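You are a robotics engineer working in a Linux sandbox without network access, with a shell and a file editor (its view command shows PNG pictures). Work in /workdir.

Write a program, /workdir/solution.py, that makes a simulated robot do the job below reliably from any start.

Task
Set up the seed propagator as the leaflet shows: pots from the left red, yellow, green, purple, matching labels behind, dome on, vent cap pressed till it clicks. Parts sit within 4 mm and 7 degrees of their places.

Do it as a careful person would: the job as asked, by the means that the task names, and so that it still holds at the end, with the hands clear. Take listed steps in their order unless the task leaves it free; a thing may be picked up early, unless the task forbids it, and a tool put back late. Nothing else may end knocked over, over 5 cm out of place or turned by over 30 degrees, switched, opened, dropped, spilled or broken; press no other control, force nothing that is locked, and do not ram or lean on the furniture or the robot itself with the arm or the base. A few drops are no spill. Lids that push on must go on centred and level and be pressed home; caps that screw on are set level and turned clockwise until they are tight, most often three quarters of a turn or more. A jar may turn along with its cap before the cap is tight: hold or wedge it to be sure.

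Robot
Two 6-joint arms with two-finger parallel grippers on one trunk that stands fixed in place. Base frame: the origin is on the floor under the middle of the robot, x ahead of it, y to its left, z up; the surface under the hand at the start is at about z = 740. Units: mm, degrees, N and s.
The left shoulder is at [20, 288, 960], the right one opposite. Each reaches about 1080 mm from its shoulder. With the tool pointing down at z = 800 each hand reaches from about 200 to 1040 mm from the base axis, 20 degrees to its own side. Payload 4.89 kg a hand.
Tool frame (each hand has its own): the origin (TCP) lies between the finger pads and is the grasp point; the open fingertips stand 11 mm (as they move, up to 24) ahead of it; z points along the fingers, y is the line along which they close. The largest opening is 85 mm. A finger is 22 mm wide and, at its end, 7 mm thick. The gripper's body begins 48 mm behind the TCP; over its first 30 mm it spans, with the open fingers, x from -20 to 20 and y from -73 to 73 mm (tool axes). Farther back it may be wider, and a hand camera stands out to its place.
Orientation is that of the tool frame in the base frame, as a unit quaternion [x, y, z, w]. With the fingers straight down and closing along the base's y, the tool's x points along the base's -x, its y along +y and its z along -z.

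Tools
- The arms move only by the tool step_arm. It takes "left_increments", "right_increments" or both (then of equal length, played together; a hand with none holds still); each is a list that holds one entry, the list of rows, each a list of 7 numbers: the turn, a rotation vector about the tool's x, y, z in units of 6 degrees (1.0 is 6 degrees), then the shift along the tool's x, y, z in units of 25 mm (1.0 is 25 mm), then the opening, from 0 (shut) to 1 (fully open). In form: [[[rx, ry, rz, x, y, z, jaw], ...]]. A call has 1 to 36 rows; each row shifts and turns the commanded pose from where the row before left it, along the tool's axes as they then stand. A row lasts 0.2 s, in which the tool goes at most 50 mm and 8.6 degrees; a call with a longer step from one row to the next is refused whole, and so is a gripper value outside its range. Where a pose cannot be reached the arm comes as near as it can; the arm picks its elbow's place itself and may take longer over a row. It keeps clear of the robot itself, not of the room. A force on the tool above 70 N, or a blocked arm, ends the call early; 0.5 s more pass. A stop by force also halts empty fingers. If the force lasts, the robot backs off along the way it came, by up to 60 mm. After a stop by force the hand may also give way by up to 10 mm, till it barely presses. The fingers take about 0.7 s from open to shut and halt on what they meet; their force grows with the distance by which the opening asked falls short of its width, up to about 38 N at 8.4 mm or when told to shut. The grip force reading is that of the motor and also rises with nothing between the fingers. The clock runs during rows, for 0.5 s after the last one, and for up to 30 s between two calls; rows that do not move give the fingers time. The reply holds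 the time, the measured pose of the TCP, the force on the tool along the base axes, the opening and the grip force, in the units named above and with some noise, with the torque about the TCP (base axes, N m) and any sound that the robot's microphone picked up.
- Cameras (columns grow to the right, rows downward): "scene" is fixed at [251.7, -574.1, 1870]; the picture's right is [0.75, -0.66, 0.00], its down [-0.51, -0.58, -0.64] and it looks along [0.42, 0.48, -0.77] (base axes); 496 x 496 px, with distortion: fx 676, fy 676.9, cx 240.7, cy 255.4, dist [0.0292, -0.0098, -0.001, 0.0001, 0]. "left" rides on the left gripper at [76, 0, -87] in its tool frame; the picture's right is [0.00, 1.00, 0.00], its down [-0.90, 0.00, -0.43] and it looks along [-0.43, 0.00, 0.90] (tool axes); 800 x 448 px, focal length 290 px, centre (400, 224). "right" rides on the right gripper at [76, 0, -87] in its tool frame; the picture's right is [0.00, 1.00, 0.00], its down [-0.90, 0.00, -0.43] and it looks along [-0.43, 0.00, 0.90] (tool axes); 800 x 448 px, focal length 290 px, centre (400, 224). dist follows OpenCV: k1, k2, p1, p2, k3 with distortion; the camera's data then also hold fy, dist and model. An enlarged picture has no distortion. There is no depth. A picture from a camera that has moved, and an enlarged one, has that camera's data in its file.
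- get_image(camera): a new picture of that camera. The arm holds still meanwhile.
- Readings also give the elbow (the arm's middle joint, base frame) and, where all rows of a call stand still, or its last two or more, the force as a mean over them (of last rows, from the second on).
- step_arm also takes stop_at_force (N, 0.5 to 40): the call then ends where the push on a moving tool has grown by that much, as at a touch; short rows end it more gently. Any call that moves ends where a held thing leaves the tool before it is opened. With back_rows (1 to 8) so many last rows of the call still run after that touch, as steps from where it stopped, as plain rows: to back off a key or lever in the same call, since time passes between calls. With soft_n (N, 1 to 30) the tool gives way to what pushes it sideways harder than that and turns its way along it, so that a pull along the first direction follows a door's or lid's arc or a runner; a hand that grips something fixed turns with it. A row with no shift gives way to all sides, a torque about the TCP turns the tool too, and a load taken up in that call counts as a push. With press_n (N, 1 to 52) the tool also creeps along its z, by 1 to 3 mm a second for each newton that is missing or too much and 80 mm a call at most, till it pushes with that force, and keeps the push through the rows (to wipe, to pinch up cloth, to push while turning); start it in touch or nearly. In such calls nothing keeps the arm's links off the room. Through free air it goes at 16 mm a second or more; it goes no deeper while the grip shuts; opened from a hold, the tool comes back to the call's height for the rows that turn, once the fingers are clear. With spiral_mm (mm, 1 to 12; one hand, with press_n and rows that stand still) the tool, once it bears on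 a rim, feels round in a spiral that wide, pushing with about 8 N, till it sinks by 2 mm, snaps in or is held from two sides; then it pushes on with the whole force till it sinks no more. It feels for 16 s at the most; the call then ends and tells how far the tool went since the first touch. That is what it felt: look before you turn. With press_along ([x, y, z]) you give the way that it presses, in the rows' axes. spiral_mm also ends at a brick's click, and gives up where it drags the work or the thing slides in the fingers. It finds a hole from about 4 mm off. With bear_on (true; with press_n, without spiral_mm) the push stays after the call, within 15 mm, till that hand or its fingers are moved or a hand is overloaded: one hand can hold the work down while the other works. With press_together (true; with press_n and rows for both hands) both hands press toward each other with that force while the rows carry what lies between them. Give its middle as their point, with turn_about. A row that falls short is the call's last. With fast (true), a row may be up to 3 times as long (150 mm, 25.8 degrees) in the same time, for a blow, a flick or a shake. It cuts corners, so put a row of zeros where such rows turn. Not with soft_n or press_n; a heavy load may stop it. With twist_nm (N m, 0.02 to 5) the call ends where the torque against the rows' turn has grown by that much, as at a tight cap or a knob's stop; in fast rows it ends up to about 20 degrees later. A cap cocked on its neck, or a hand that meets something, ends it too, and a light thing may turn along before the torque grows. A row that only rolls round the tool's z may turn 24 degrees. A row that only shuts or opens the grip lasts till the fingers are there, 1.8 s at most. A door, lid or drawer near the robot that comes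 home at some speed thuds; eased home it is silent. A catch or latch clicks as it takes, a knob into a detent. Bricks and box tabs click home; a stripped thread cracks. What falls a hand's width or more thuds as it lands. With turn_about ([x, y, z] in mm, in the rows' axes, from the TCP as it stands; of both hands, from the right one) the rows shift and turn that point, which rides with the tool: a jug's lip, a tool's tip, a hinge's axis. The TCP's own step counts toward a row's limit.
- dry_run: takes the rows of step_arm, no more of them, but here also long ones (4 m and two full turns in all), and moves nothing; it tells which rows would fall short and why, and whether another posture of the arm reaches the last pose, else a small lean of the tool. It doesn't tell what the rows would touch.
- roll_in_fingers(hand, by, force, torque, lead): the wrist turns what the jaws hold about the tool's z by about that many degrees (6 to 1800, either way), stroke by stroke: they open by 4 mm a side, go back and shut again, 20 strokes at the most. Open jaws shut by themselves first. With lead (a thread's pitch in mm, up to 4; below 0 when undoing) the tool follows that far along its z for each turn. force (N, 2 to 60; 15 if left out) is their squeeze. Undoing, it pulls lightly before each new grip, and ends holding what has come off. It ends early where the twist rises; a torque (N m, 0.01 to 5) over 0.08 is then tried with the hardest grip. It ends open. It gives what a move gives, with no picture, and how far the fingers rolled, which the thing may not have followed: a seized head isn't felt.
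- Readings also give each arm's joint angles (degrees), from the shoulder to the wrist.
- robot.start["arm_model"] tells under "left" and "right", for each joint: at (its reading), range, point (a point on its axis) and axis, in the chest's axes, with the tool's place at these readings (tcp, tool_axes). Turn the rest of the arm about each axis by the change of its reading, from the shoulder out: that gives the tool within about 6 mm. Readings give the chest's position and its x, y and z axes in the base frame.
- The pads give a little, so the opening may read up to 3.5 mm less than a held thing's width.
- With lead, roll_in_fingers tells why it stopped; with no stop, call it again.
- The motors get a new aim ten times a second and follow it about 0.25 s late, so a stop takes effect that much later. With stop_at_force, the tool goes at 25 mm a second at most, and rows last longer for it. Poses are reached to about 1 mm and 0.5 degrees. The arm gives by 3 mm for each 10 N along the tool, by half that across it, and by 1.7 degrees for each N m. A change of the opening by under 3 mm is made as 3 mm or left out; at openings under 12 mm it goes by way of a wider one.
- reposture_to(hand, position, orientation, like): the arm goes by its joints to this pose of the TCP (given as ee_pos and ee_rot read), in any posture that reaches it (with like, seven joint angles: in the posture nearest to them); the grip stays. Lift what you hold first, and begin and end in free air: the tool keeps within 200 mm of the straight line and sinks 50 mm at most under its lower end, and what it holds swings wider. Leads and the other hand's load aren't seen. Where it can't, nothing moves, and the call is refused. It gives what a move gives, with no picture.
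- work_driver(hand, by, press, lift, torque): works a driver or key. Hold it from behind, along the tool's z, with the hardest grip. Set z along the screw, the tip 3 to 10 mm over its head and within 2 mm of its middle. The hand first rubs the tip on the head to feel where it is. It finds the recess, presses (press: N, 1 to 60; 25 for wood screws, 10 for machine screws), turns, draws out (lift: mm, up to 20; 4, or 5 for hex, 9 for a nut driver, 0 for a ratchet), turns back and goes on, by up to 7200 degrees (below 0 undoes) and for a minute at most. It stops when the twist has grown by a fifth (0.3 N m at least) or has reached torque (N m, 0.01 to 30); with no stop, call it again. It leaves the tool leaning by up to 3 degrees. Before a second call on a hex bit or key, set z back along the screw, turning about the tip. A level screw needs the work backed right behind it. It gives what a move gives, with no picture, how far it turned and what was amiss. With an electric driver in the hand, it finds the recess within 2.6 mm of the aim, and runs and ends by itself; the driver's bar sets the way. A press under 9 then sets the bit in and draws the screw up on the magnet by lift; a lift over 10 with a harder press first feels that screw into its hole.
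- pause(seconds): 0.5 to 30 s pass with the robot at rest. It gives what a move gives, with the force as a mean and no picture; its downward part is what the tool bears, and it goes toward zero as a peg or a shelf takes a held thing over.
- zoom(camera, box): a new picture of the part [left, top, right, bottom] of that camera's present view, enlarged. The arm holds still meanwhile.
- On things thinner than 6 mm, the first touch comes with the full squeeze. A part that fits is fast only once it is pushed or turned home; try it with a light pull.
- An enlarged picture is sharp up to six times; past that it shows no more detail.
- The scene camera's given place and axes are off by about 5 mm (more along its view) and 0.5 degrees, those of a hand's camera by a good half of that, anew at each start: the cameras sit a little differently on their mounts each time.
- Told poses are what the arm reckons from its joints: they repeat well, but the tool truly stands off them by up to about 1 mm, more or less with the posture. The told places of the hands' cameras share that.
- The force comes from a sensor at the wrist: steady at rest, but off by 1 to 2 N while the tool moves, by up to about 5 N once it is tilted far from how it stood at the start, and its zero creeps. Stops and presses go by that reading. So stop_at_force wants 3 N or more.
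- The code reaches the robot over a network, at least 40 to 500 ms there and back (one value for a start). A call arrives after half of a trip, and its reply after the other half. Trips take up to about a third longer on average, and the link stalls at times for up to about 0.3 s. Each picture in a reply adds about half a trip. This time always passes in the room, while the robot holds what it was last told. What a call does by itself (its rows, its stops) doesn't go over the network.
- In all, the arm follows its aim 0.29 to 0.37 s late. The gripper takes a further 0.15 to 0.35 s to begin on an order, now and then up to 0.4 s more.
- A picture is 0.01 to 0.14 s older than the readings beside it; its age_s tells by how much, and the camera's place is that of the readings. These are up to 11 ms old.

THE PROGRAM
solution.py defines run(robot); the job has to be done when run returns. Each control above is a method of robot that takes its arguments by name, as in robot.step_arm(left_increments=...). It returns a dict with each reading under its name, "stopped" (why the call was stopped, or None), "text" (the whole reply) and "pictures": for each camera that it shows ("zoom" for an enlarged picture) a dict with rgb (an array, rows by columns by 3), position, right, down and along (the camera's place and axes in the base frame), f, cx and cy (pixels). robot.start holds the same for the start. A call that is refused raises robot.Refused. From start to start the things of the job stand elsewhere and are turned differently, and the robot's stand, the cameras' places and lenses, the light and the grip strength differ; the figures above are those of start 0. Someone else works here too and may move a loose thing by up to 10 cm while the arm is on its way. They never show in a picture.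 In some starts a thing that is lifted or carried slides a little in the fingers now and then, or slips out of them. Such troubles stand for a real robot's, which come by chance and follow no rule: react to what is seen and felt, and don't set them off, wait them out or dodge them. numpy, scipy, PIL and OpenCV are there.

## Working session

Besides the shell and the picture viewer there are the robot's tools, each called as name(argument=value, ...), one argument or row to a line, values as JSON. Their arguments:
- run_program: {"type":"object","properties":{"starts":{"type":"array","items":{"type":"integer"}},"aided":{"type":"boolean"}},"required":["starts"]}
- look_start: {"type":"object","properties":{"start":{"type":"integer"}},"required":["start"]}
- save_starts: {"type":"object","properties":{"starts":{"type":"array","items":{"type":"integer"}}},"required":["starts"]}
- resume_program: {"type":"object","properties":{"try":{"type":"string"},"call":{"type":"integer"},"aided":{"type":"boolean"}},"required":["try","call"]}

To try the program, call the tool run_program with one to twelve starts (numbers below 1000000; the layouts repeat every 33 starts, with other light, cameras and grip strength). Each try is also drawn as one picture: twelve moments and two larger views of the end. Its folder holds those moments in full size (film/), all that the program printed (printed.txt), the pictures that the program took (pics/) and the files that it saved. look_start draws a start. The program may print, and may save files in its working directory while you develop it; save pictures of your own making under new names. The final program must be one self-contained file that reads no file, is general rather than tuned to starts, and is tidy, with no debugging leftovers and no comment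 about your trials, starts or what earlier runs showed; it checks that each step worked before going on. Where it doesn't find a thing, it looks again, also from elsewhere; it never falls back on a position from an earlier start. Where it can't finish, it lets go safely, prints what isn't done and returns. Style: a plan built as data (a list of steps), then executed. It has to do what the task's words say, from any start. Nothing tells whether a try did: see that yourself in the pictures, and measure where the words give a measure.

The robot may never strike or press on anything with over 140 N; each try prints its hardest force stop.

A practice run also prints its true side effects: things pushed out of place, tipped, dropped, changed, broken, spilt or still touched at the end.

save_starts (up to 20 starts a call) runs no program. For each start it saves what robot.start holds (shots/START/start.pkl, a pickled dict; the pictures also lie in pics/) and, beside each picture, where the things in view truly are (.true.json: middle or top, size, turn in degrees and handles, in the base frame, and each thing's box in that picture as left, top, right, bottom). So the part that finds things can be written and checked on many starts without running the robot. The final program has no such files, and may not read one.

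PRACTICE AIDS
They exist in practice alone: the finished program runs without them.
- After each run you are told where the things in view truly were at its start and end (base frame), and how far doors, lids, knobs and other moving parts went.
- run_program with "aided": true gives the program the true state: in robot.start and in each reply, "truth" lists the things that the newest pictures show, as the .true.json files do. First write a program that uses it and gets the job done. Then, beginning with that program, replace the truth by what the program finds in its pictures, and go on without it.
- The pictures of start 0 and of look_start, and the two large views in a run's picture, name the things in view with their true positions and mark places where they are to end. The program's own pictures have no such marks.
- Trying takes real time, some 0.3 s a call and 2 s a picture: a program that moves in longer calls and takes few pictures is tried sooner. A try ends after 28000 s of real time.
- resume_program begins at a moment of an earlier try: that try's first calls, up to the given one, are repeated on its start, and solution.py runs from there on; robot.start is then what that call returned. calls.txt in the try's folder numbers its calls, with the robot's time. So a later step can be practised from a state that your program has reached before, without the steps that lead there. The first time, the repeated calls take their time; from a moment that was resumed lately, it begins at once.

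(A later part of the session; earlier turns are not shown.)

```bash
cd /workdir && wc -l src/* && cat build.sh ed.py lg.sh && cat src/p1_geometry.py src/p2_parts.py
```

```text
   87 src/dev.py
  159 src/p1_geometry.py
  144 src/p2_parts.py
  326 src/p3_vision.py
  157 src/p4_arm.py
  176 src/p5_bench.py
  225 src/p6_steps.py
   39 src/p7_plan.py
 1313 total
#!/bin/bash
cd /workdir
if [ "$1" = final ]; then cat src/p[1-7]_*.py > solution.py; else cat src/p[1-7]_*.py src/dev.py > solution.py; fi
python3 -c "import solution" && wc -l solution.py
def sub(f, *pairs):
    p='/workdir/src/'+f; s=open(p).read()
    for a,b in zip(pairs[::2],pairs[1::2]):
        assert s.count(a)==1,(f,s.count(a),a)
        s=s.replace(a,b)
    open(p,'w').write(s)
def between(f,a,b,new):
    p='/workdir/src/'+f; s=open(p).read()
    i=s.index(a); j=s.index(b,i) if b else len(s)
    open(p,'w').write(s[:i]+new+s[j:])
#!/bin/bash
# lg.sh run from to [nosteps]
awk -v a=$2 -v b=$3 '{n=substr($1,2,length($1)-2)+0; if(n>=a&&n<=b)print}' /workdir/runs/$1/log.txt | { if [ -n "$4" ]; then grep -v "  step"; else cat; fi; } | uniq | grep -v "track.*\[cal\]" | sed 's/  */ /g' | cut -c1-190
"""Sets up the seed propagator: pot plate, pots, labels, dome and vent cap.

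Each part is known by its shape and is found by fitting that shape to the edges in the
hand cameras' pictures. Lengths are in mm, angles in degrees and forces in N. A pose is
a 4 x 4 matrix in the base frame; a part's own frame sits in the middle of its underside.
"""
from dataclasses import dataclass, replace
from functools import lru_cache

import cv2
import numpy as np
from numpy.linalg import inv, norm
from scipy.spatial.transform import Rotation


# ---------------------------------------------------------------- frames and solids

def frame(position=(0, 0, 0), yaw=0.0, pitch=0.0, roll=0.0):
    pose = np.eye(4)
    pose[:3, :3] = Rotation.from_euler("ZYX", [yaw, pitch, roll], degrees=True).as_matrix()
    pose[:3, 3] = position
    return pose


def nudge(change):
    """The pose(s) for a shift and a rotation vector, given as six numbers."""
    change = np.asarray(change, float)
    pose = np.tile(np.eye(4), change.shape[:-1] + (1, 1))
    pose[..., :3, :3] = Rotation.from_rotvec(change[..., 3:], degrees=True).as_matrix()
    pose[..., :3, 3] = change[..., :3]
    return pose


def raised(pose, height):
    return frame((0, 0, height)) @ pose


def carry(pose, points):
    return np.asarray(points, float) @ pose[:3, :3].T + pose[:3, 3]


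def carry_edges(pose, edges):
    return np.hstack([carry(pose, edges[:, :3]), edges[:, 3:] @ pose[:3, :3].T])


def turn_between(a, b):
    """The rotation vector that takes pose a to pose b, in a's axes."""
    return Rotation.from_matrix(a[:3, :3].T @ b[:3, :3]).as_rotvec(degrees=True)


def heading(pose):
    return np.degrees(np.arctan2(pose[1, 0], pose[0, 0]))


def slant(a, b=np.eye(4)):
    """The angle between the z axes of two poses."""
    return np.degrees(np.arccos(np.clip(a[:3, 2] @ b[:3, 2], -1, 1)))


def wrap(angle, period=360.0):
    return (angle + period / 2) % period - period / 2


@dataclass
class Solid:
    """A box or an upright cylinder in the frame of its owner."""
    centre: np.ndarray
    half: np.ndarray
    is_round: bool = False
    is_clear: bool = False

    def distance(self, points):
        offset = points - self.centre
        excess = np.abs(offset) - self.half
        if self.is_round:
            excess = np.c_[norm(offset[:, :2], axis=1) - self.half[0], excess[:, 2]]
        return norm(np.maximum(excess, 0), axis=1) + np.minimum(excess.max(axis=1), 0)

    def hides(self, eye, points):
        """Which of the points have this solid between them and the eye."""
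        start, ray, half = eye - self.centre, points - eye + 1e-9, self.half - 0.3
        near, far = np.sort([(-half - start) / ray, (half - start) / ray], axis=0)
        if self.is_round:
            square = (ray[:, :2] ** 2).sum(axis=1)
            middle = -(ray[:, :2] @ start[:2]) / square
            chord = np.sqrt(np.maximum(
                middle ** 2 - (start[:2] @ start[:2] - half[0] ** 2) / square, 0))
            near[:, 0], far[:, 0] = middle - chord, middle + chord
        enter, leave = near.max(axis=1), far.min(axis=1)
        return (enter < leave) & (leave > 0) & (enter < 1)

    def surface(self, spacing):
        axes = [np.linspace(-1, 1, int(np.ceil(2 * h / spacing)) + 1) for h in self.half]
        grid = np.stack(np.meshgrid(*axes), axis=-1).reshape(-1, 3)
        grid = grid[np.abs(grid).max(axis=1) == 1]
        if self.is_round:
            grid[:, :2] /= np.maximum(norm(grid[:, :2], axis=1, keepdims=True), 1)
        return self.centre + grid * self.half


def box(half_x, half_y, bottom, top, x=0.0, y=0.0, is_clear=False):
    return Solid(np.array([x, y, (bottom + top) / 2]),
                 np.array([half_x, half_y, (top - bottom) / 2]), is_clear=is_clear)


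def cylinder(radius, bottom, top):
    return Solid(np.array([0, 0, (bottom + top) / 2]),
                 np.array([radius, radius, (top - bottom) / 2]), is_round=True)


def line(start, end, count):
    """Edge samples: each row is a point and the edge's direction there."""
    start, span = np.array(start, float), np.subtract(end, start)
    along = (np.arange(count)[:, None] + 0.7) / (count + 0.4)
    return np.hstack([start + along * span, np.tile(span / norm(span), (count, 1))])


def rectangle(half_x, half_y, z, counts, x=0.0, y=0.0):
    return np.vstack(
        [line((x - half_x, y + s * half_y, z), (x + half_x, y + s * half_y, z), counts[0])
         for s in (-1, 1)]
        + [line((x + s * half_x, y - half_y, z), (x + s * half_x, y + half_y, z), counts[1])
           for s in (-1, 1)])


def circle(radius, z, count, x=0.0, y=0.0):
    angle = np.linspace(0, 2 * np.pi, count, endpoint=False)
    cos, sin, zero = np.cos(angle), np.sin(angle), np.zeros(count)
    return np.c_[x + radius * cos, y + radius * sin, z + zero, -sin, cos, zero]


def uprights(half_x, half_y, bottom, top, count):
    return np.vstack([line((sx * half_x, sy * half_y, bottom), (sx * half_x, sy * half_y, top), count)
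                      for sx in (-1, 1) for sy in (-1, 1)])



def clearance(points, solids):
    """The least distance from the points to the (pose, solid) pairs, counted up to 30 mm."""
    least = 30.0
    for pose, solid in solids:
        local = carry(inv(pose), points)
        near = local[(np.abs(local - solid.centre) < solid.half + least).all(axis=1)]
        least = solid.distance(near).min(initial=least)
        if least <= 0:
            break
    return least


def robust_fit(misfit, values, softness, trust):
    """Makes misfit(values) small, heeding outliers little; each value has a unit prior."""
    for _ in range(5):
        errors = misfit(values)
        slopes = np.array([misfit(values + 1e-3 * unit) - errors for unit in np.eye(len(values))]) / 1e-3
        weighted = slopes * trust / (1 + (errors / softness) ** 2)
        values = values - np.linalg.solve(weighted @ slopes.T + np.eye(len(values)),
                                          weighted @ errors + values)
    return values


# ---------------------------------------------------------------- the parts

@dataclass(eq=False)
class Grip:
    """Where a part is held: the jaws close along its x axis, between two heights."""
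    width: float
    low: float
    high: float


@dataclass(eq=False)
class Shape:
    height: float
    symmetry: float            # the turn about z that leaves it the same; 0 for a round part
    cell: float                # the spacing of the grid on which it is searched for
    outline: np.ndarray        # a few edges that show from anywhere above
    edges: np.ndarray
    solids: list
    skin: np.ndarray = None    # points that show its colour
    halo: np.ndarray = None    # points just beside it, which show another colour
    grip: Grip = None
    entry: float = 0.0         # how far it goes down into its seat
    tip: float = 0.3           # how far from level it may rest
    landmark: "Shape" = None   # a round feature by which it is found
    stand: Solid = None        # the holder that it stands in

    @property
    def radius(self):
        return norm(self.edges[:, :2], axis=1).max()


ROW = ("red", "yellow", "green", "purple")    # from the left
STATIONS = (-111.0, -45.0, 45.0, 111.0)       # their places along the plate
HOLE_Y, SOCKET_Y = -10.0, 31.0

TROUGH = Shape(
    height=52, symmetry=180, cell=6,
    outline=rectangle(150.5, 55.5, 52, (8, 4)),
    edges=np.vstack([rectangle(152, 57, 52, (40, 18)), rectangle(149, 54, 52, (20, 9)),
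                     rectangle(146, 51, 49, (10, 5))]),
    solids=[box(152, 57, 0, 5)]
    + [box(152, 1.5, 0, 52, y=s * 55.5) for s in (-1, 1)]
    + [box(1.5, 57, 0, 52, x=s * 150.5) for s in (-1, 1)]
    + [box(152, 3, 0, 49, y=s * 54) for s in (-1, 1)]
    + [box(3, 57, 0, 49, x=s * 149) for s in (-1, 1)],
    skin=rectangle(149, 54, 50, (6, 3))[:, :3])

PLATE = Shape(
    height=34, symmetry=360, cell=6,
    outline=np.vstack([rectangle(145, 50, 4, (3, 1))]
                      + [circle(23, 4, 5, x, HOLE_Y) for x in STATIONS]),
    edges=np.vstack([rectangle(145, 50, 4, (24, 9))]
                    + [circle(23, 4, 24, x, HOLE_Y) for x in STATIONS]
                    + [rectangle(10.4, 4.9, 16, (4, 2), x, SOCKET_Y) for x in STATIONS]
                    + [rectangle(7.3, 1.8, 14.5, (4, 1), x, SOCKET_Y) for x in STATIONS]),
    solids=[box(145, 50, 0, 4), box(5, 22, 4, 34)]
    + [box(10.4, 4.9, 4, 14.5, x, SOCKET_Y) for x in STATIONS],
    grip=Grip(width=10, low=9, high=34), entry=14, tip=1.5)

POT = Shape(
    height=53, symmetry=0, cell=3,
    outline=circle(25.2, 53, 16),
    edges=np.vstack([circle(26, 53, 40), circle(24.3, 53, 40), circle(26, 33, 24),
                     circle(18, 0, 20)]),
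    solids=[cylinder(26, 33, 52), cylinder(20.5, 16, 33), cylinder(18.6, 0, 16)],
    skin=np.vstack([circle(25.2, 52, 7), circle(25.2, 48, 9)])[:, :3],
    grip=Grip(width=52, low=37, high=53), entry=33)

LABEL = Shape(
    height=43, symmetry=180, cell=3,
    outline=np.vstack([line((-19, 0, z), (19, 0, z), 4) for z in (15, 43)]
                      + [line((x, 0, 15), (x, 0, 43), 3) for x in (-19, 19)]),
    edges=np.vstack([rectangle(19, 1.2, 42.8, (14, 1)), uprights(19, 0.8, 15, 43, 7),
                     rectangle(6, 1.2, 15.1, (6, 0), x=-13), rectangle(6, 1.2, 15.1, (6, 0), x=13),
                     uprights(7, 1.5, 3, 15, 5), rectangle(4, 0.5, 0, (8, 0))]
                    + [line((4 * s, 0, 0), (7 * s, 0, 3), 3) for s in (-1, 1)]),
    solids=[box(19, 1.3, 15.1, 42.8), box(7, 1.5, 3, 15)],
    skin=np.array([(x, 0, z) for x in (-15, -5, 5, 15) for z in (20, 39)], float),
    halo=np.array([(-26, 0, 24), (-26, 0, 38), (26, 0, 24), (26, 0, 38),
                   (-10, 0, 56), (10, 0, 56), (-15, 0, 6), (15, 0, 6)], float),
    grip=Grip(width=38, low=21, high=43), entry=12, tip=0.5, stand=box(12, 6, 0, 13))

KNOB = Shape(
    height=93, symmetry=0, cell=3,
    outline=np.vstack([circle(8.9, 93.3, 10), circle(19, 86, 10)]),
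    edges=np.vstack([circle(8.9, 93.3, 36), circle(19, 86, 40), circle(19, 68, 28)]),
    solids=[cylinder(19, 68, 86), cylinder(12.4, 86, 92)], tip=4)

DOME = Shape(
    height=93, symmetry=180, cell=3,
    outline=KNOB.outline,
    edges=np.vstack([KNOB.edges, rectangle(144.3, 49.4, 0, (24, 8)),
                     rectangle(142.4, 47.2, 0.7, (24, 8))]),
    solids=KNOB.solids + [box(144.5, 49.5, 0, 68, is_clear=True)],
    grip=Grip(width=38, low=71, high=86), entry=10, tip=4, landmark=KNOB)

CAP = Shape(
    height=16, symmetry=0, cell=3,
    outline=circle(18.4, 15.5, 16),
    edges=np.vstack([circle(18.4, 15.6, 48), circle(19, 0, 32)]),
    solids=[cylinder(18.4, 0, 15.4)],
    skin=np.vstack([circle(13, 16, 8), circle(4, 16, 2)])[:, :3], halo=circle(28, 8, 8)[:, :3],
    grip=Grip(width=38, low=2.5, high=16), entry=7)

# A colour is its hue, the spread of that hue, and the least saturation.
COLOURS = {"red": (0, 16, 0.45), "orange": (20, 11, 0.66), "yellow": (42, 14, 0.70),
           "green": (102, 36, 0.45), "blue": (218, 30, 0.18), "purple": (296, 42, 0.32)}


@dataclass(eq=False)
class Part:
    name: str
    shape: Shape
    colour: str = None
    parent: "Part" = None
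    seat: np.ndarray = None    # its place, in its parent's frame
    pose: np.ndarray = None
    is_seated: bool = False
    is_held: bool = False
    is_astray: bool = False    # it has left the pose that is noted for it

    @property
    def middle(self):
        return carry(self.pose, (0, 0, self.shape.height / 2))

    @property
    def place(self):
        return self.parent.pose @ self.seat

    def placed_solids(self):
        return [(self.pose, solid) for solid in self.shape.solids]


def parts_list():
    trough = Part("trough", TROUGH, "blue", is_seated=True)
    plate = Part("plate", PLATE, None, trough, frame((0, 0, 38)))
    dome = Part("dome", DOME, None, plate, frame((0, 0, 4)))
    parts = [trough, plate, dome, Part("cap", CAP, "orange", dome, frame((0, 0, 86)))]
    for colour, x in zip(ROW, STATIONS):
        parts += [Part(f"{colour} pot", POT, colour, plate, frame((x, HOLE_Y, -29))),
                  Part(f"{colour} label", LABEL, colour, plate, frame((x, SOCKET_Y, 4)))]
    return {part.name: part for part in parts}
```

```bash
cd /workdir && cat src/p3_vision.py
```

```text
# ---------------------------------------------------------------- seeing

EDGE_BINS = 8
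RANDOM = np.random.default_rng(0)


class View:
    """A picture with the pose of its camera, and the maps that are derived from it."""

    def __init__(self, picture, mount, blinds):
        axes = np.array([picture["right"], picture["down"], picture["along"]], float).T
        self.told = np.eye(4)
        self.told[:3, :3] = Rotation.from_matrix(axes).as_matrix()
        self.told[:3, 3] = picture["position"]
        self.camera = self.told @ mount
        self.blinds = blinds
        self.focal = float(picture["f"])
        self.centre = np.array([picture["cx"], picture["cy"]], float) - 0.5
        rgb = np.asarray(picture["rgb"], np.float32)
        self.size = np.array(rgb.shape[1::-1])
        self.smooth = cv2.GaussianBlur(rgb, (0, 0), 0.8)
        self.hsv = cv2.cvtColor(self.smooth, cv2.COLOR_RGB2HSV)
        self.directed = self._directed_edges(rgb)
        self._maps = {}

    @staticmethod
    def _directed_edges(rgb):
        """How clearly an edge runs through each pixel, for each direction, from 0 to 1."""
        level = np.log(cv2.GaussianBlur(rgb, (0, 0), 1.0) + 16)
        gx = cv2.Sobel(level, cv2.CV_32F, 1, 0, scale=1 / 8)
        gy = cv2.Sobel(level, cv2.CV_32F, 0, 1, scale=1 / 8)
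        xx, xy, yy = (gx * gx).mean(axis=2), (gx * gy).mean(axis=2), (gy * gy).mean(axis=2)
        maps = []
        for angle in np.arange(EDGE_BINS) * np.pi / EDGE_BINS:
            cos, sin = float(np.cos(angle)), float(np.sin(angle))
            along = cos * cos * xx + 2 * cos * sin * xy + sin * sin * yy
            across = np.sqrt(np.maximum(xx + yy - 4 * along, 0))
            maps.append(across / (across + 0.035))
        return maps

    def edge_maps(self, slack):
        """The edge maps, widened by `slack` pixels; clutter of all directions counts less."""
        if slack not in self._maps:
            maps = np.array([widened(m, slack) for m in self.directed])
            self._maps[slack] = maps - 0.5 * maps.min(axis=0)
        return self._maps[slack]

    def colour_map(self, colour, slack):
        if (colour, slack) not in self._maps:
            hue, spread, saturation = COLOURS[colour]
            likeness = np.exp(-0.5 * (wrap(self.hsv[..., 0] - hue) / spread) ** 4)
            likeness *= np.clip((self.hsv[..., 1] - saturation) / 0.2 + 0.5, 0, 1)
            likeness *= np.clip(self.hsv[..., 2] / 15 - 0.7, 0, 1)
            self._maps[colour, slack] = widened(likeness, slack)
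        return self._maps[colour, slack]

    def project(self, points, camera=None):
        camera = self.camera if camera is None else camera
        local = (points - camera[:3, 3]) @ camera[:3, :3]
        return self.centre + self.focal * local[:, :2] / np.maximum(local[:, 2:], 1)

    def ground(self, pixels, height):
        """Where the rays through these pixels meet a level plane."""
        rays = np.c_[(pixels - self.centre) / self.focal, np.ones(len(pixels))] @ self.camera[:3, :3].T
        drop = np.maximum(-rays[:, 2:], 0.3)
        return self.camera[:3, 3] + rays * (self.camera[2, 3] - height) / drop

    def scale(self, point):
        """Pixels per mm at a point."""
        return self.focal / max((point - self.camera[:3, 3]) @ self.camera[:3, 2], 30)

    def shows(self, points, solids):
        pixels = self.project(points)
        seen = ((pixels > 5) & (pixels < self.size - 6)).all(axis=1)
        return seen & self.faces(points, self.blinds + solids)

    def faces(self, points, solids):
        """Which of the points none of the solids hides."""
        free = np.ones(len(points), bool)
        for pose, solid in solids:
            if not solid.is_clear:
                back = inv(pose)
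                free &= ~solid.hides(carry(back, self.camera[:3, 3]), carry(back, points))
        return free

    def _look_up(self, maps, points, poses, directions=None):
        """The mean of the map's values at the points, for each of many poses."""
        local = (inv(self.camera) @ poses).astype(np.float32)
        place = local[:, :3, :3] @ points.T.astype(np.float32) + local[:, :3, 3:]
        depth = np.maximum(place[:, 2], 1)
        x, y = place[:, 0] / depth, place[:, 1] / depth
        column = (x * self.focal + float(self.centre[0] + 0.5)).astype(np.int32)
        row = (y * self.focal + float(self.centre[1] + 0.5)).astype(np.int32)
        inside = (column > 0) & (column < self.size[0]) & (row > 0) & (row < self.size[1])
        index = (row * int(self.size[0]) + column) * inside
        if directions is not None:
            way = local[:, :3, :3] @ directions.T.astype(np.float32)
            angle = np.arctan2(way[:, 1] - y * way[:, 2], way[:, 0] - x * way[:, 2])
            bins = (angle * (EDGE_BINS / np.pi) + EDGE_BINS + 0.5).astype(np.int32) % EDGE_BINS
            index = index + bins * int(self.size.prod())
        return (maps.ravel()[index] * inside).mean(axis=1)

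    def colour_match(self, part, skin, poses, slack):
        if part.colour is None or len(skin) == 0:
            return np.ones(len(poses))
        match = self._look_up(self.colour_map(part.colour, slack), skin, poses)
        if part.shape.halo is not None:
            match *= 1 - 0.8 * self._look_up(self.colour_map(part.colour, 0), part.shape.halo, poses)
        return match

    def match(self, part, edges, skin, poses, slack):
        """How well the picture bears out each of the poses."""
        strength = self._look_up(self.edge_maps(slack), edges[:, :3], poses, edges[:, 3:])
        return strength * np.clip(self.colour_match(part, skin, poses, slack) / 0.65, 0.2, 1)

    def nearest_edges(self, edges, reach):
        """Finds the picture's edge beside each sample: (found, its pixel, its normal)."""
        pixels = self.project(edges[:, :3])
        along = self.project(edges[:, :3] + 0.1 * edges[:, 3:]) - pixels
        along /= norm(along, axis=1, keepdims=True) + 1e-9
        normal = np.c_[-along[:, 1], along[:, 0]]
        steps = np.arange(-reach - 1, reach + 1.01, 0.5)
        profile = 0
        for aside in (-2, -1, 0, 1, 2):
            at = (pixels + aside * along)[:, None] + steps[:, None] * normal[:, None]
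            at = at.astype(np.float32)
            profile = profile + cv2.remap(self.smooth, at[..., 0], at[..., 1], cv2.INTER_LINEAR) / 5
        slope = norm(profile[:, 2:] - profile[:, :-2], axis=2)
        before, peak, after, steps = slope[:, :-2], slope[:, 1:-1], slope[:, 2:], steps[2:-2]
        merit = np.sqrt(peak) * np.exp(-0.5 * (steps / reach) ** 2)
        merit *= (peak >= before) & (peak >= after) & (peak > 2.5)
        best = np.arange(len(edges)), merit.argmax(axis=1)
        bend = np.minimum(before[best] - 2 * peak[best] + after[best], -1e-6)
        offset = steps[best[1]] + np.clip(0.25 * (before[best] - after[best]) / bend, -0.5, 0.5)
        return merit[best] > 0, pixels + normal * offset[:, None], normal


def widened(image, slack):
    if slack == 0:
        return image
    disc = cv2.getStructuringElement(cv2.MORPH_ELLIPSE, (2 * slack + 1, 2 * slack + 1))
    return cv2.GaussianBlur(cv2.dilate(image, disc), (0, 0), 0.4 * slack)


@dataclass
class Freedom:
    """How far a part may be from where it is thought to be, along and about the axes of `pivot`."""
    pivot: np.ndarray
    spread: np.ndarray

    def moved(self, pose, amounts):
        return self.pivot @ nudge(amounts * self.spread) @ inv(self.pivot) @ pose


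def resting(part, shift, rise, turn, tip=None):
    """The freedom of a part that stands on something."""
    tip = part.shape.tip if tip is None else tip
    pivot = frame(carry(part.pose, part.shape.outline[:, :3].mean(axis=0)))
    return Freedom(pivot, np.array([shift, shift, rise, tip, tip, turn * bool(part.shape.symmetry)]))


@dataclass
class Sighting:
    pose: np.ndarray
    share: float = 0.0      # of the part's edges, the share that is in view
    support: float = 0.0    # of those, the share that the picture bears out
    colour: float = 0.0
    merit: float = 0.0

    @property
    def rank(self):
        return self.merit * self.support * self.share ** 0.5

    @property
    def is_sure(self):
        return self.support > 0.5 and self.colour > 0.4 and self.merit > 0.15


def exposed(view, part, pose):
    """The part's edges that face the camera, in the part's frame."""
    shape = part.shape
    own = [(pose, solid) for solid in shape.solids]
    if shape.stand is not None and not part.is_held and slant(pose) < 10:
        own.append((pose, shape.stand))
    return shape.edges[view.faces(carry(pose, shape.edges[:, :3]), own)]


def in_view(view, part, pose, others):
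    """The part's edges and skin points that the camera can see, in the part's frame."""
    edges = exposed(view, part, pose)
    skin = np.zeros((0, 3)) if part.shape.skin is None else part.shape.skin
    seen = view.shows(carry(pose, np.vstack([edges[:, :3], skin])), others)
    return edges[seen[:len(edges)]], skin[seen[len(edges):]]


def misfits(view, camera, edges, pose, pixels, normals):
    return ((view.project(carry(pose, edges[:, :3]), camera) - pixels) * normals).sum(axis=1)


def paired(view, edges, pose, reach):
    found, pixels, normals = view.nearest_edges(carry_edges(pose, edges), reach)
    return edges[found], pixels[found], normals[found]


def appraise(view, part, pose, others):
    edges, skin = in_view(view, part, pose, others)
    if len(edges) < 15:
        return Sighting(pose)
    kept, pixels, normals = paired(view, edges, pose, 2.5)
    tolerance = max(0.9, 0.25 * view.scale(pose[:3, 3]))
    close = np.abs(misfits(view, view.camera, kept, pose, pixels, normals)) < tolerance
    return Sighting(pose, len(edges) / len(exposed(view, part, pose)), close.sum() / len(edges),
                    view.colour_match(part, skin, pose[None], 1)[0],
                    view.match(part, edges, skin, pose[None], 0)[0])


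def polish(view, part, amounts, freedom, others):
    """Fits the part's edges to the picture's, to a fraction of a pixel."""
    for reach in (3.5, 2.5, 2.0):
        pose = freedom.moved(part.pose, amounts)
        edges, _ = in_view(view, part, pose, others)
        if len(edges) < 15:
            break
        edges, pixels, normals = paired(view, edges, pose, reach)
        amounts = robust_fit(
            lambda trial: misfits(view, view.camera, edges, freedom.moved(part.pose, trial), pixels, normals),
            amounts, softness=reach / 4, trust=100 / (len(edges) + 100))
    return appraise(view, part, freedom.moved(part.pose, amounts), others)


def track(view, part, freedom, others):
    """Finds a part near the pose that it is thought to have."""
    edges, skin = in_view(view, part, part.pose, others)
    if len(edges) < 15:
        return Sighting(part.pose)
    scale = view.scale(part.middle)
    swing = max(freedom.spread[:3].max(), np.radians(freedom.spread[3:].max()) * part.shape.radius)
    trials, best = RANDOM.normal(size=(2500, 6)), np.zeros(6)
    for narrowing in (0.5, 0.33, 0.2, 0.12, 0.06, 0.03, 0.0):
        slack = int(min(round(narrowing * swing * scale), 8))
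        trials[0] = best
        merit = view.match(part, edges, skin, freedom.moved(part.pose, trials), slack)
        elite = trials[np.argsort(0.002 * (trials ** 2).sum(axis=1) - merit)[:40]]
        best, scatter = elite[0], np.cov(elite.T) * 0.5 + np.eye(6) * (0.4 * narrowing) ** 2
        trials = elite[RANDOM.integers(40, size=1200)]
        trials = trials + RANDOM.multivariate_normal(np.zeros(6), scatter, size=1200)
    fits = [polish(view, part, start, freedom, others) for start in (np.zeros(6), best)]
    return max(fits, key=lambda fit: fit.merit * fit.support)


def best_of(view, part, poses, slack, rise, others):
    """Follows up the few most likely of many poses, and gives the best sighting."""
    shape = part.shape
    merits = view.match(part, shape.edges, shape.skin, poses, slack)
    fits = []
    while len(poses) and len(fits) < 4:
        guess = replace(part, pose=poses[merits.argmax()])
        turn = np.degrees(shape.cell / shape.radius)
        fits.append(track(view, guess, resting(guess, shape.cell, rise, turn), others))
        apart = norm((poses - guess.pose)[:, :3] @ (shape.radius, 0, 0, 1), axis=1) > 12
        poses, merits = poses[apart], merits[apart]
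    return max(fits, key=lambda fit: fit.rank, default=Sighting(np.eye(4)))


def search(view, part, posture, others, rise):
    """Looks all over the picture for a part that lies like `posture`, give or take `rise`."""
    shape = part.shape
    if shape.landmark is not None:
        return search_by_landmark(view, part, posture, others, rise + 2)
    height = carry(posture, shape.outline[:, :3])[:, 2].mean()
    corners = view.ground(np.array([(0, 0), (0, 1), (1, 0), (1, 1)]) * view.size, height)
    spans = [np.arange(low, high, shape.cell)
             for low, high in zip(corners.min(axis=0)[:2], corners.max(axis=0)[:2])]
    places = np.stack(np.meshgrid(*spans, [0.0]), axis=-1).reshape(-1, 3)
    places = places[view.shows(places + (0, 0, height), others)]
    slack = int(round(0.7 * shape.cell * view.scale(corners.mean(axis=0))))
    period = shape.symmetry if slant(posture) < 1 else 360
    poses = []
    for yaw in np.arange(0, max(period, 1), np.degrees(1.3 * shape.cell / shape.radius)):
        trials = np.tile(frame(yaw=yaw) @ posture, (len(places), 1, 1))
        trials[:, :3, 3] += places
        if part.colour is not None:
            trials = trials[view.colour_match(part, shape.skin, trials, slack) > 0.4]
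        merit = view.match(part, shape.outline, shape.skin, trials, slack)
        poses.append(trials[np.argsort(-merit)[:60]])
    return best_of(view, part, np.concatenate(poses), slack, rise, others)


def search_by_landmark(view, part, posture, others, rise):
    """Finds the part's round landmark, then tries all headings and small tilts about it."""
    landmark = search(view, replace(part, shape=part.shape.landmark), posture, others, rise)
    if not landmark.is_sure:
        return Sighting(posture)
    centre = part.shape.outline[:, :3].mean(axis=0)
    tips = np.linspace(-2, 2, 9) * part.shape.tip
    turns = np.stack(np.meshgrid(np.arange(0, 180, 1.5), tips, tips), axis=-1).reshape(-1, 3)
    poses = np.tile(frame(carry(landmark.pose, centre)), (len(turns), 1, 1))
    poses[:, :3, :3] = Rotation.from_euler("ZYX", turns, degrees=True).as_matrix()
    slack = int(round(1.5 * view.scale(landmark.pose[:3, 3])))
    return best_of(view, part, poses @ frame(-centre), slack, rise, others)


def fit_mount(sights, parts):
    """Finds how a camera truly sits on its hand, from (view, part, edges, pose) of many views.

    Returns the correction to the camera's told pose, the parts' poses and the typical misfit.
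    """
    freedoms = [resting(part, 10, 10, 5) for part in parts]
    mount_spread = np.array([5, 5, 8, 0.6, 0.6, 0.6])
    pairs = [(view, part, paired(view, edges, pose, 2.0)) for view, part, edges, pose in sights]

    def unpack(values):
        return nudge(values[:6] * mount_spread), {
            part: freedom.moved(part.pose, amounts)
            for part, freedom, amounts in zip(parts, freedoms, values[6:].reshape(-1, 6))}

    def misfit(values):
        mount, poses = unpack(values)
        return np.concatenate([misfits(view, view.told @ mount, edges, poses[part], pixels, normals)
                               for view, part, (edges, pixels, normals) in pairs])

    values = np.zeros(6 + 6 * len(parts))
    for softness in (20.0, 2.0, 0.5):
        values = robust_fit(misfit, values, softness, trust=1.0)
    return *unpack(values), np.quantile(np.abs(misfit(values)), 0.7)
```

```bash
cd /workdir && cat src/p4_arm.py src/p5_bench.py
```

```text
# ---------------------------------------------------------------- the arms

DOWN = frame(pitch=180)    # fingers straight down, closing along y, the camera toward the robot
LENS = frame((76, 0, -87), pitch=-25.45) @ frame(yaw=90)    # the camera in the tool's frame
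PICTURE, FOCAL = np.array([800, 448]), 290.0
FULL_OPENING = 85.0
TABLE = 740.0


class Trouble(Exception):
    """A step didn't go as it should; it may be tried again."""


def fingertip(opening):
    """How far the fingertips stand ahead of the TCP."""
    return float(np.interp(opening, (0, 17, 42, 59, 85), (24, 23.6, 21.7, 18.5, 10.5)))


def finger_solids(opening):
    tip = fingertip(opening)
    sections = ((11, 7, 0, 6), (11, 13, 6, 40), (20, 31, 40, 65))
    return [box(half_width, thickness / 2, tip - end, tip - start, y=side * (opening + thickness) / 2)
            for half_width, thickness, start, end in sections for side in (-1, 1)]


@lru_cache(maxsize=None)
def hand_surface(opening):
    body = [box(20, 73, -95, -48), cylinder(40, -240, -78),
            box(18, 30, -120, -79, x=80), box(11, 30, -119, -77, x=-39)]
    return np.vstack([solid.surface(4) for solid in finger_solids(opening)[:4]]
                     + [solid.surface(12) for solid in finger_solids(opening)[4:] + body])


def pointing(position, yaw=0.0, lean=0.0):
    """A tool pose whose fingers point down and lean toward the direction `yaw`."""
    return frame(position, yaw, -lean) @ DOWN


def viewpoint(target, distance, yaw=0.0, lean=0.0):
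    """The tool pose from which the camera sees the target just above the picture's middle."""
    tool = pointing((0, 0, 0), yaw, lean)
    return frame(target - carry(tool @ LENS, distance * np.array([0, -0.17, 0.985]))) @ tool


class Arm:
    def __init__(self, robot, side):
        self.robot, self.side = robot, side
        self.sign = 1 if side == "left" else -1
        self.shoulder = np.add(robot.start["chest position"], robot.start["arm_model"][side]["point"][0])
        self.mount, self.is_calibrated = np.eye(4), False
        self.jaws = FULL_OPENING
        self.load = self.hold = None    # the part in the fingers, and its pose in the tool's frame
        self.usual_hold = None          # that pose as it was grasped, or after its last slide
        self._read(robot.start)

    def _read(self, reply):
        self.pose = frame(reply[f"{self.side}_ee_pos"])
        self.pose[:3, :3] = Rotation.from_quat(reply[f"{self.side}_ee_rot"]).as_matrix()
        self.opening = reply[f"{self.side}_width"]
        if self.load is not None:
            self.load.pose = self.pose @ self.hold

    def posture(self, pose):
        """Where the forearm ends, seen from the shoulder, and the last joint's angle at a pose."""
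        wrist = pose[:3, 3] - 242 * pose[:3, 2] - self.shoulder
        bearing = np.arctan2(wrist[1], wrist[0]) + self.sign * np.arcsin(134 / norm(wrist[:2]))
        across = np.array([-np.sin(bearing), np.cos(bearing), 0])
        link = np.cross(pose[:3, 2], across)
        link /= norm(link)
        return (wrist - 100 * link + 134 * self.sign * across,
                np.degrees(np.arctan2(-link @ pose[:3, 1], -link @ pose[:3, 0])))

    def reaches(self, pose):
        """Whether the arm gets there without raising its forearm out beside the robot."""
        forearm, roll = self.posture(pose)
        return norm(forearm) < 802 and abs(roll) < 160 and (forearm[2] < 225 or self.sign * forearm[1] < 45)

    def between(self, start, goal, shares):
        """Poses on the straight way, turning so that the last joint stays within its range."""
        swing = Rotation.align_vectors([goal[:3, 2]], [start[:3, 2]])[0].as_rotvec(degrees=True)
        twist = turn_between(nudge([0, 0, 0, *swing]) @ start, goal)[2]
        needed = self.posture(start)[1] - self.posture(goal)[1]
        twist = needed + wrap(twist - needed)
        poses = np.array([nudge([0, 0, 0, *share * swing]) @ start @ frame(yaw=share * twist)
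                          for share in shares])
        poses[:, :3, 3] = start[:3, 3] + np.outer(shares, goal[:3, 3] - start[:3, 3])
        return poses

    def _rows(self, start, goal, pace, is_eased):
        sweep = 20 * norm(turn_between(*self.between(start, goal, (0.45, 0.5))))
        count = int(max(norm(goal[:3, 3] - start[:3, 3]) / pace, sweep / 7.5)) + 1
        steps = np.r_[0.3, 0.7, np.ones(count - 1), 0.7, 0.3] if is_eased and count > 1 else np.ones(count)
        poses = self.between(start, goal, np.r_[0, np.cumsum(steps)] / steps.sum())
        return [[*turn_between(a, b) / 6, *(inv(a) @ b)[:3, 3] / 25, self.jaws / FULL_OPENING]
                for a, b in zip(poses, poses[1:])]

    def _play(self, rows, **options):
        for first in range(0, len(rows), 36):
            chunk = np.array(rows[first:first + 36], float).tolist()
            reply = self.robot.step_arm(**{f"{self.side}_increments": [chunk]}, **options)
            self._read(reply)
            if self.load is not None and (self.opening < self.load.shape.grip.width - 6
                                          or "left the tool" in (reply["stopped"] or "")):
                lost, self.load = self.load, None
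                lost.is_held, lost.is_astray = False, True
                raise Trouble(f"the {lost.name} slipped out of the fingers")
            if reply["stopped"]:
                break
        return reply

    def _stand(self, count, **options):
        return self._play([[0, 0, 0, 0, 0, 0, self.jaws / FULL_OPENING]] * count, **options)

    def move(self, *waypoints, pace=40.0):
        poses = (self.pose,) + waypoints
        reply = self._play([row for a, b in zip(poses, poses[1:]) for row in self._rows(a, b, pace, True)])
        if reply["stopped"]:
            raise Trouble(f"the {self.side} arm was stopped: {reply['stopped']}")

    def feel(self, goal, force=6.0, pace=2.0):
        """Creeps toward the goal until the hand meets something; tells whether it did."""
        return bool(self._play(self._rows(self.pose, goal, pace, False), stop_at_force=force)["stopped"])

    def press(self, force):
        """Pushes straight down; tells whether something clicked."""
        reply = self._stand(10, press_n=force, press_along=(-self.pose[2, :3]).tolist())
        return "click" in reply["text"].lower()

    def set_jaws(self, opening):
        self.jaws = float(np.clip(opening, 0, FULL_OPENING))
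        self._stand(1)

    def take(self, part):
        """Shuts the jaws on a part, which centres it between them."""
        width = part.shape.grip.width
        self.set_jaws(width - 9)
        if not -5 < self.opening - width < 2.5:
            raise Trouble(f"the jaws shut to {self.opening:.0f} mm on the {part.name}")
        self.load, self.hold = part, inv(self.pose) @ part.pose
        self.hold[1, 3] -= carry(self.hold, (0, 0, part.shape.grip.low))[1]
        self.usual_hold, part.is_held = self.hold, True

    def release(self, opening):
        self.load.is_held, self.load = False, None
        self.set_jaws(opening)

    def look(self, points):
        """An enlarged picture that takes in the points, as far as the camera's view allows."""
        local = carry(inv(self.pose @ LENS), points)
        pixels = np.clip(PICTURE / 2 + FOCAL * local[:, :2] / np.maximum(local[:, 2:], 20), 0, PICTURE)
        size = PICTURE * np.clip((np.ptp(pixels, axis=0) / PICTURE).max(), 0.3, 1)
        corner = np.clip((pixels.min(axis=0) + pixels.max(axis=0) - size) / 2, 0, PICTURE - size)
        reply = self.robot.zoom(camera=self.side, box=np.r_[corner, corner + size].astype(int).tolist())
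        fingers = [(self.pose, replace(solid, half=solid.half + (1, -0.3, 1))) for solid in finger_solids(self.opening)]
        return View(reply["pictures"]["zoom"], self.mount, fingers)


# ---------------------------------------------------------------- the bench

# Spots of the table that are looked at in turn: the side, x, y and the camera's distance.
TOUR = (("left", 820, 420, 420), ("left", 820, 130, 420), ("right", 790, -140, 400),
        ("right", 920, -140, 300), ("left", 820, 600, 420), ("right", 900, 30, 300),
        ("right", 880, -300, 330), ("left", 620, 380, 420), ("left", 620, 100, 380),
        ("right", 620, -160, 380), ("left", 930, 200, 300), ("right", 720, -400, 380))
# The hand's yaw and lean, and how far it stands to the side.
CALIBRATION_VIEWS = ((0, 0, 90), (0, 0, -90), (70, 0, 0), (140, -15, 0), (0, 25, 0), (-70, 0, 0), (-140, -15, 0))
BOARD = 12.0    # the thickness of the boards on which the parts are laid out


def around(point, radius):
    return point + circle(radius, 0, 12)[:, :3]


def extent(part, margin):
    """Points that span a part and a margin round it."""
    corners = carry(part.pose, part.shape.edges[:, :3])
    return np.vstack([corners + sign * margin * axis for axis in np.eye(3) for sign in (-1, 1)])


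class Bench:
    """The two arms, and what is known about the parts."""

    def __init__(self, robot):
        self.arms = {side: Arm(robot, side) for side in ("left", "right")}
        self.refusal = robot.Refused
        self.parts = parts_list()
        self.trough = self.parts["trough"]
        self.stands = []     # the holders that have been emptied
        self.route = None    # how the part that is in hand is being moved

    def known(self):
        return [part for part in self.parts.values() if part.pose is not None]

    def solids(self, *besides):
        return self.stands + [solid for part in self.known() if part not in besides and not part.is_astray
                              for solid in part.placed_solids()]

    def nearest_arm(self, part):
        return min(self.arms.values(), key=lambda arm: norm(arm.shoulder - part.middle))

    # ------------------------------------------------------------ getting about

    def room(self, arm, poses, opening=None):
        """How far the hand and its load keep from all other parts at these poses."""
        points = hand_surface(round(arm.opening if opening is None else opening))
        if arm.load is not None:
            load = [solid.surface(8) for solid in arm.load.shape.solids]
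            points = np.vstack([points, carry(arm.hold, np.vstack(load))])
        return clearance(np.vstack([carry(pose, points) for pose in poses]), self.solids(arm.load))

    def travel(self, arm, goal, opening=None):
        """Goes up, across and down to a pose, with the other arm out of the way."""
        for other in self.arms.values():
            if other is not arm:
                self.park(other)
        self._cross(arm, goal, opening)

    def _cross(self, arm, goal, opening):
        shares = np.linspace(0, 1, int(norm(goal[:2, 3] - arm.pose[:2, 3]) / 15) + 8)
        lowest = min(arm.pose[2, 3], goal[2, 3])
        for level in np.arange(lowest, lowest + 300, 8):
            ends = [raised(pose, max(level - pose[2, 3], 0)) for pose in (arm.pose, goal)]
            if self.room(arm, arm.between(*ends, shares), opening) > (12 if arm.load else 20):
                break
        if ends[0][2, 3] > arm.pose[2, 3]:
            arm.move(ends[0], pace=20)
        if opening is not None:
            arm.jaws = opening
        arm.move(*([ends[1], goal] if ends[1][2, 3] > goal[2, 3] else [goal]), pace=30 if arm.load else 45)

    def park(self, arm):
        rest = pointing((450, 350 * arm.sign, 1000))
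        if norm(arm.pose[:3, 3] - rest[:3, 3]) > 30:
            self._cross(arm, rest, FULL_OPENING)

    def look_at(self, arm, target, distance, radius, points=None):
        """Takes a picture of a spot from a distance, leaning the hand if it has to."""
        poses = (viewpoint(target, nearer * distance, yaw * arm.sign, lean)
                 for nearer in (1, 0.85, 0.7) for lean in (0, 8, 16, 24) for yaw in (0, 30, 60, -30))
        goal = next(filter(arm.reaches, poses), None)
        if goal is None:
            raise Trouble(f"the {arm.side} camera can't get a view of {target.round()}")
        self.travel(arm, goal, None if arm.load else FULL_OPENING)
        return arm.look(around(target, radius) if points is None else points)

    # ------------------------------------------------------------ finding things

    def put_at(self, part, pose):
        """Notes where a part is; whatever sits in the trough goes along with the trough."""
        if part.shape.symmetry == 180 and slant(pose) < 30:
            facing = -90 if part.pose is None else heading(part.pose)
            pose = pose @ frame(yaw=180 * (abs(wrap(heading(pose) - facing)) > 90))
        if part is self.trough and part.pose is not None:
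            shift = pose @ inv(part.pose)
            for member in self.known():
                if member.is_seated:
                    member.pose = shift @ member.pose
        part.pose, part.is_astray = pose, False

    def spot(self, arm, view, part):
        """Searches a picture for a part, on the table or on a board."""
        if part is self.trough:
            others, levels = self.solids(*(m for m in self.known() if m.is_seated)), (TABLE,)
        else:
            others, levels = self.solids(part), (TABLE + BOARD, TABLE)[:1 + arm.is_calibrated]
        rise = 1.0 if arm.is_calibrated else 6.0
        sightings = [search(view, part, frame((0, 0, level)), others, rise) for level in levels]
        sighting = sightings[-1] if sightings[-1].rank > 1.4 * sightings[0].rank else sightings[0]
        is_found = (sighting.is_sure and sighting.share > 0.7
                    and clearance(carry(sighting.pose, part.shape.edges[:, :3]), others) > -8
                    and all(norm(other.middle - replace(part, pose=sighting.pose).middle) > 15
                            for other in self.known() if other is not part and other.shape is part.shape))
        if is_found:
            self.put_at(part, sighting.pose)
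        return is_found

    def find(self, parts, arms, enough=None):
        """Looks the table over until the parts, or enough of them, are found."""
        missing = list(parts)
        for side, x, y, distance in TOUR:
            arm = self.arms[side]
            if arm in arms and missing and not (enough and enough(missing)):
                view = self.look_at(arm, np.array([x, y, TABLE + 30]), distance, 0.45 * distance)
                missing = [part for part in missing if not self.spot(arm, view, part)]
        return missing

    def confirm(self, view, part, shift=4.0):
        """Measures a part anew, close to where it was last seen."""
        sighting = track(view, part, resting(part, shift, min(shift, 2), 2), self.solids(part))
        if sighting.is_sure:
            self.put_at(part, sighting.pose)
        return sighting.is_sure

    def find_again(self, arm, part):
        """Looks for a part that isn't where it was: round its last place first, then all over."""
        for distance in (380, 260):
            view = self.look_at(arm, np.r_[part.middle[:2], TABLE + 30], distance, 0.5 * distance)
            if self.spot(arm, view, part):
                return
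        if self.find([part], [arm] if arm.load else self.arms.values()):
            raise Trouble(f"the {part.name} is nowhere to be seen")

    def measure_trough(self, arm):
        """Measures the trough from where all of it shows."""
        view = self.look_at(arm, carry(self.trough.pose, (0, 0, TROUGH.height)), 260, 0, extent(self.trough, 20))
        if not self.spot(arm, view, self.trough):
            self.find_again(arm, self.trough)

    def follow_trough(self, view):
        """Checks that the trough is still there, and measures it anew by all that sits in it."""
        members = [part for part in self.known() if part.is_seated]
        edges = np.vstack([carry_edges(inv(self.trough.pose) @ m.pose, m.shape.edges) for m in members])
        group = Part("propagator", replace(TROUGH, edges=edges, solids=[], skin=None), pose=self.trough.pose)
        sighting = track(view, group, resting(group, 2, 1, 0.5, 0.1), self.solids())
        if sighting.is_sure and len(members) > 1:
            self.put_at(self.trough, sighting.pose)
        return sighting.is_sure

    def follow_load(self, arm, view):
        """Measures how the load sits in the fingers, where it may have slid."""
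        part = replace(arm.load, pose=arm.pose @ arm.usual_hold)
        pivot = arm.pose @ frame((0, 0, fingertip(arm.opening) - 8))
        spin = 0.5 if part.shape.symmetry == 360 else 1.0
        still, slid = (track(view, part, Freedom(pivot, np.array(spread)), self.solids(arm.load))
                       for spread in ((0.7, 0.5, 0.7, 0.5, 1, spin), (4, 0.5, 4, 1, 7, spin)))
        sighting = slid if slid.rank > 1.15 * still.rank else still
        if sighting.is_sure:
            arm.load.pose, arm.hold = sighting.pose, inv(arm.pose) @ sighting.pose
            if sighting is slid:
                arm.usual_hold = arm.hold
        return sighting.is_sure
```

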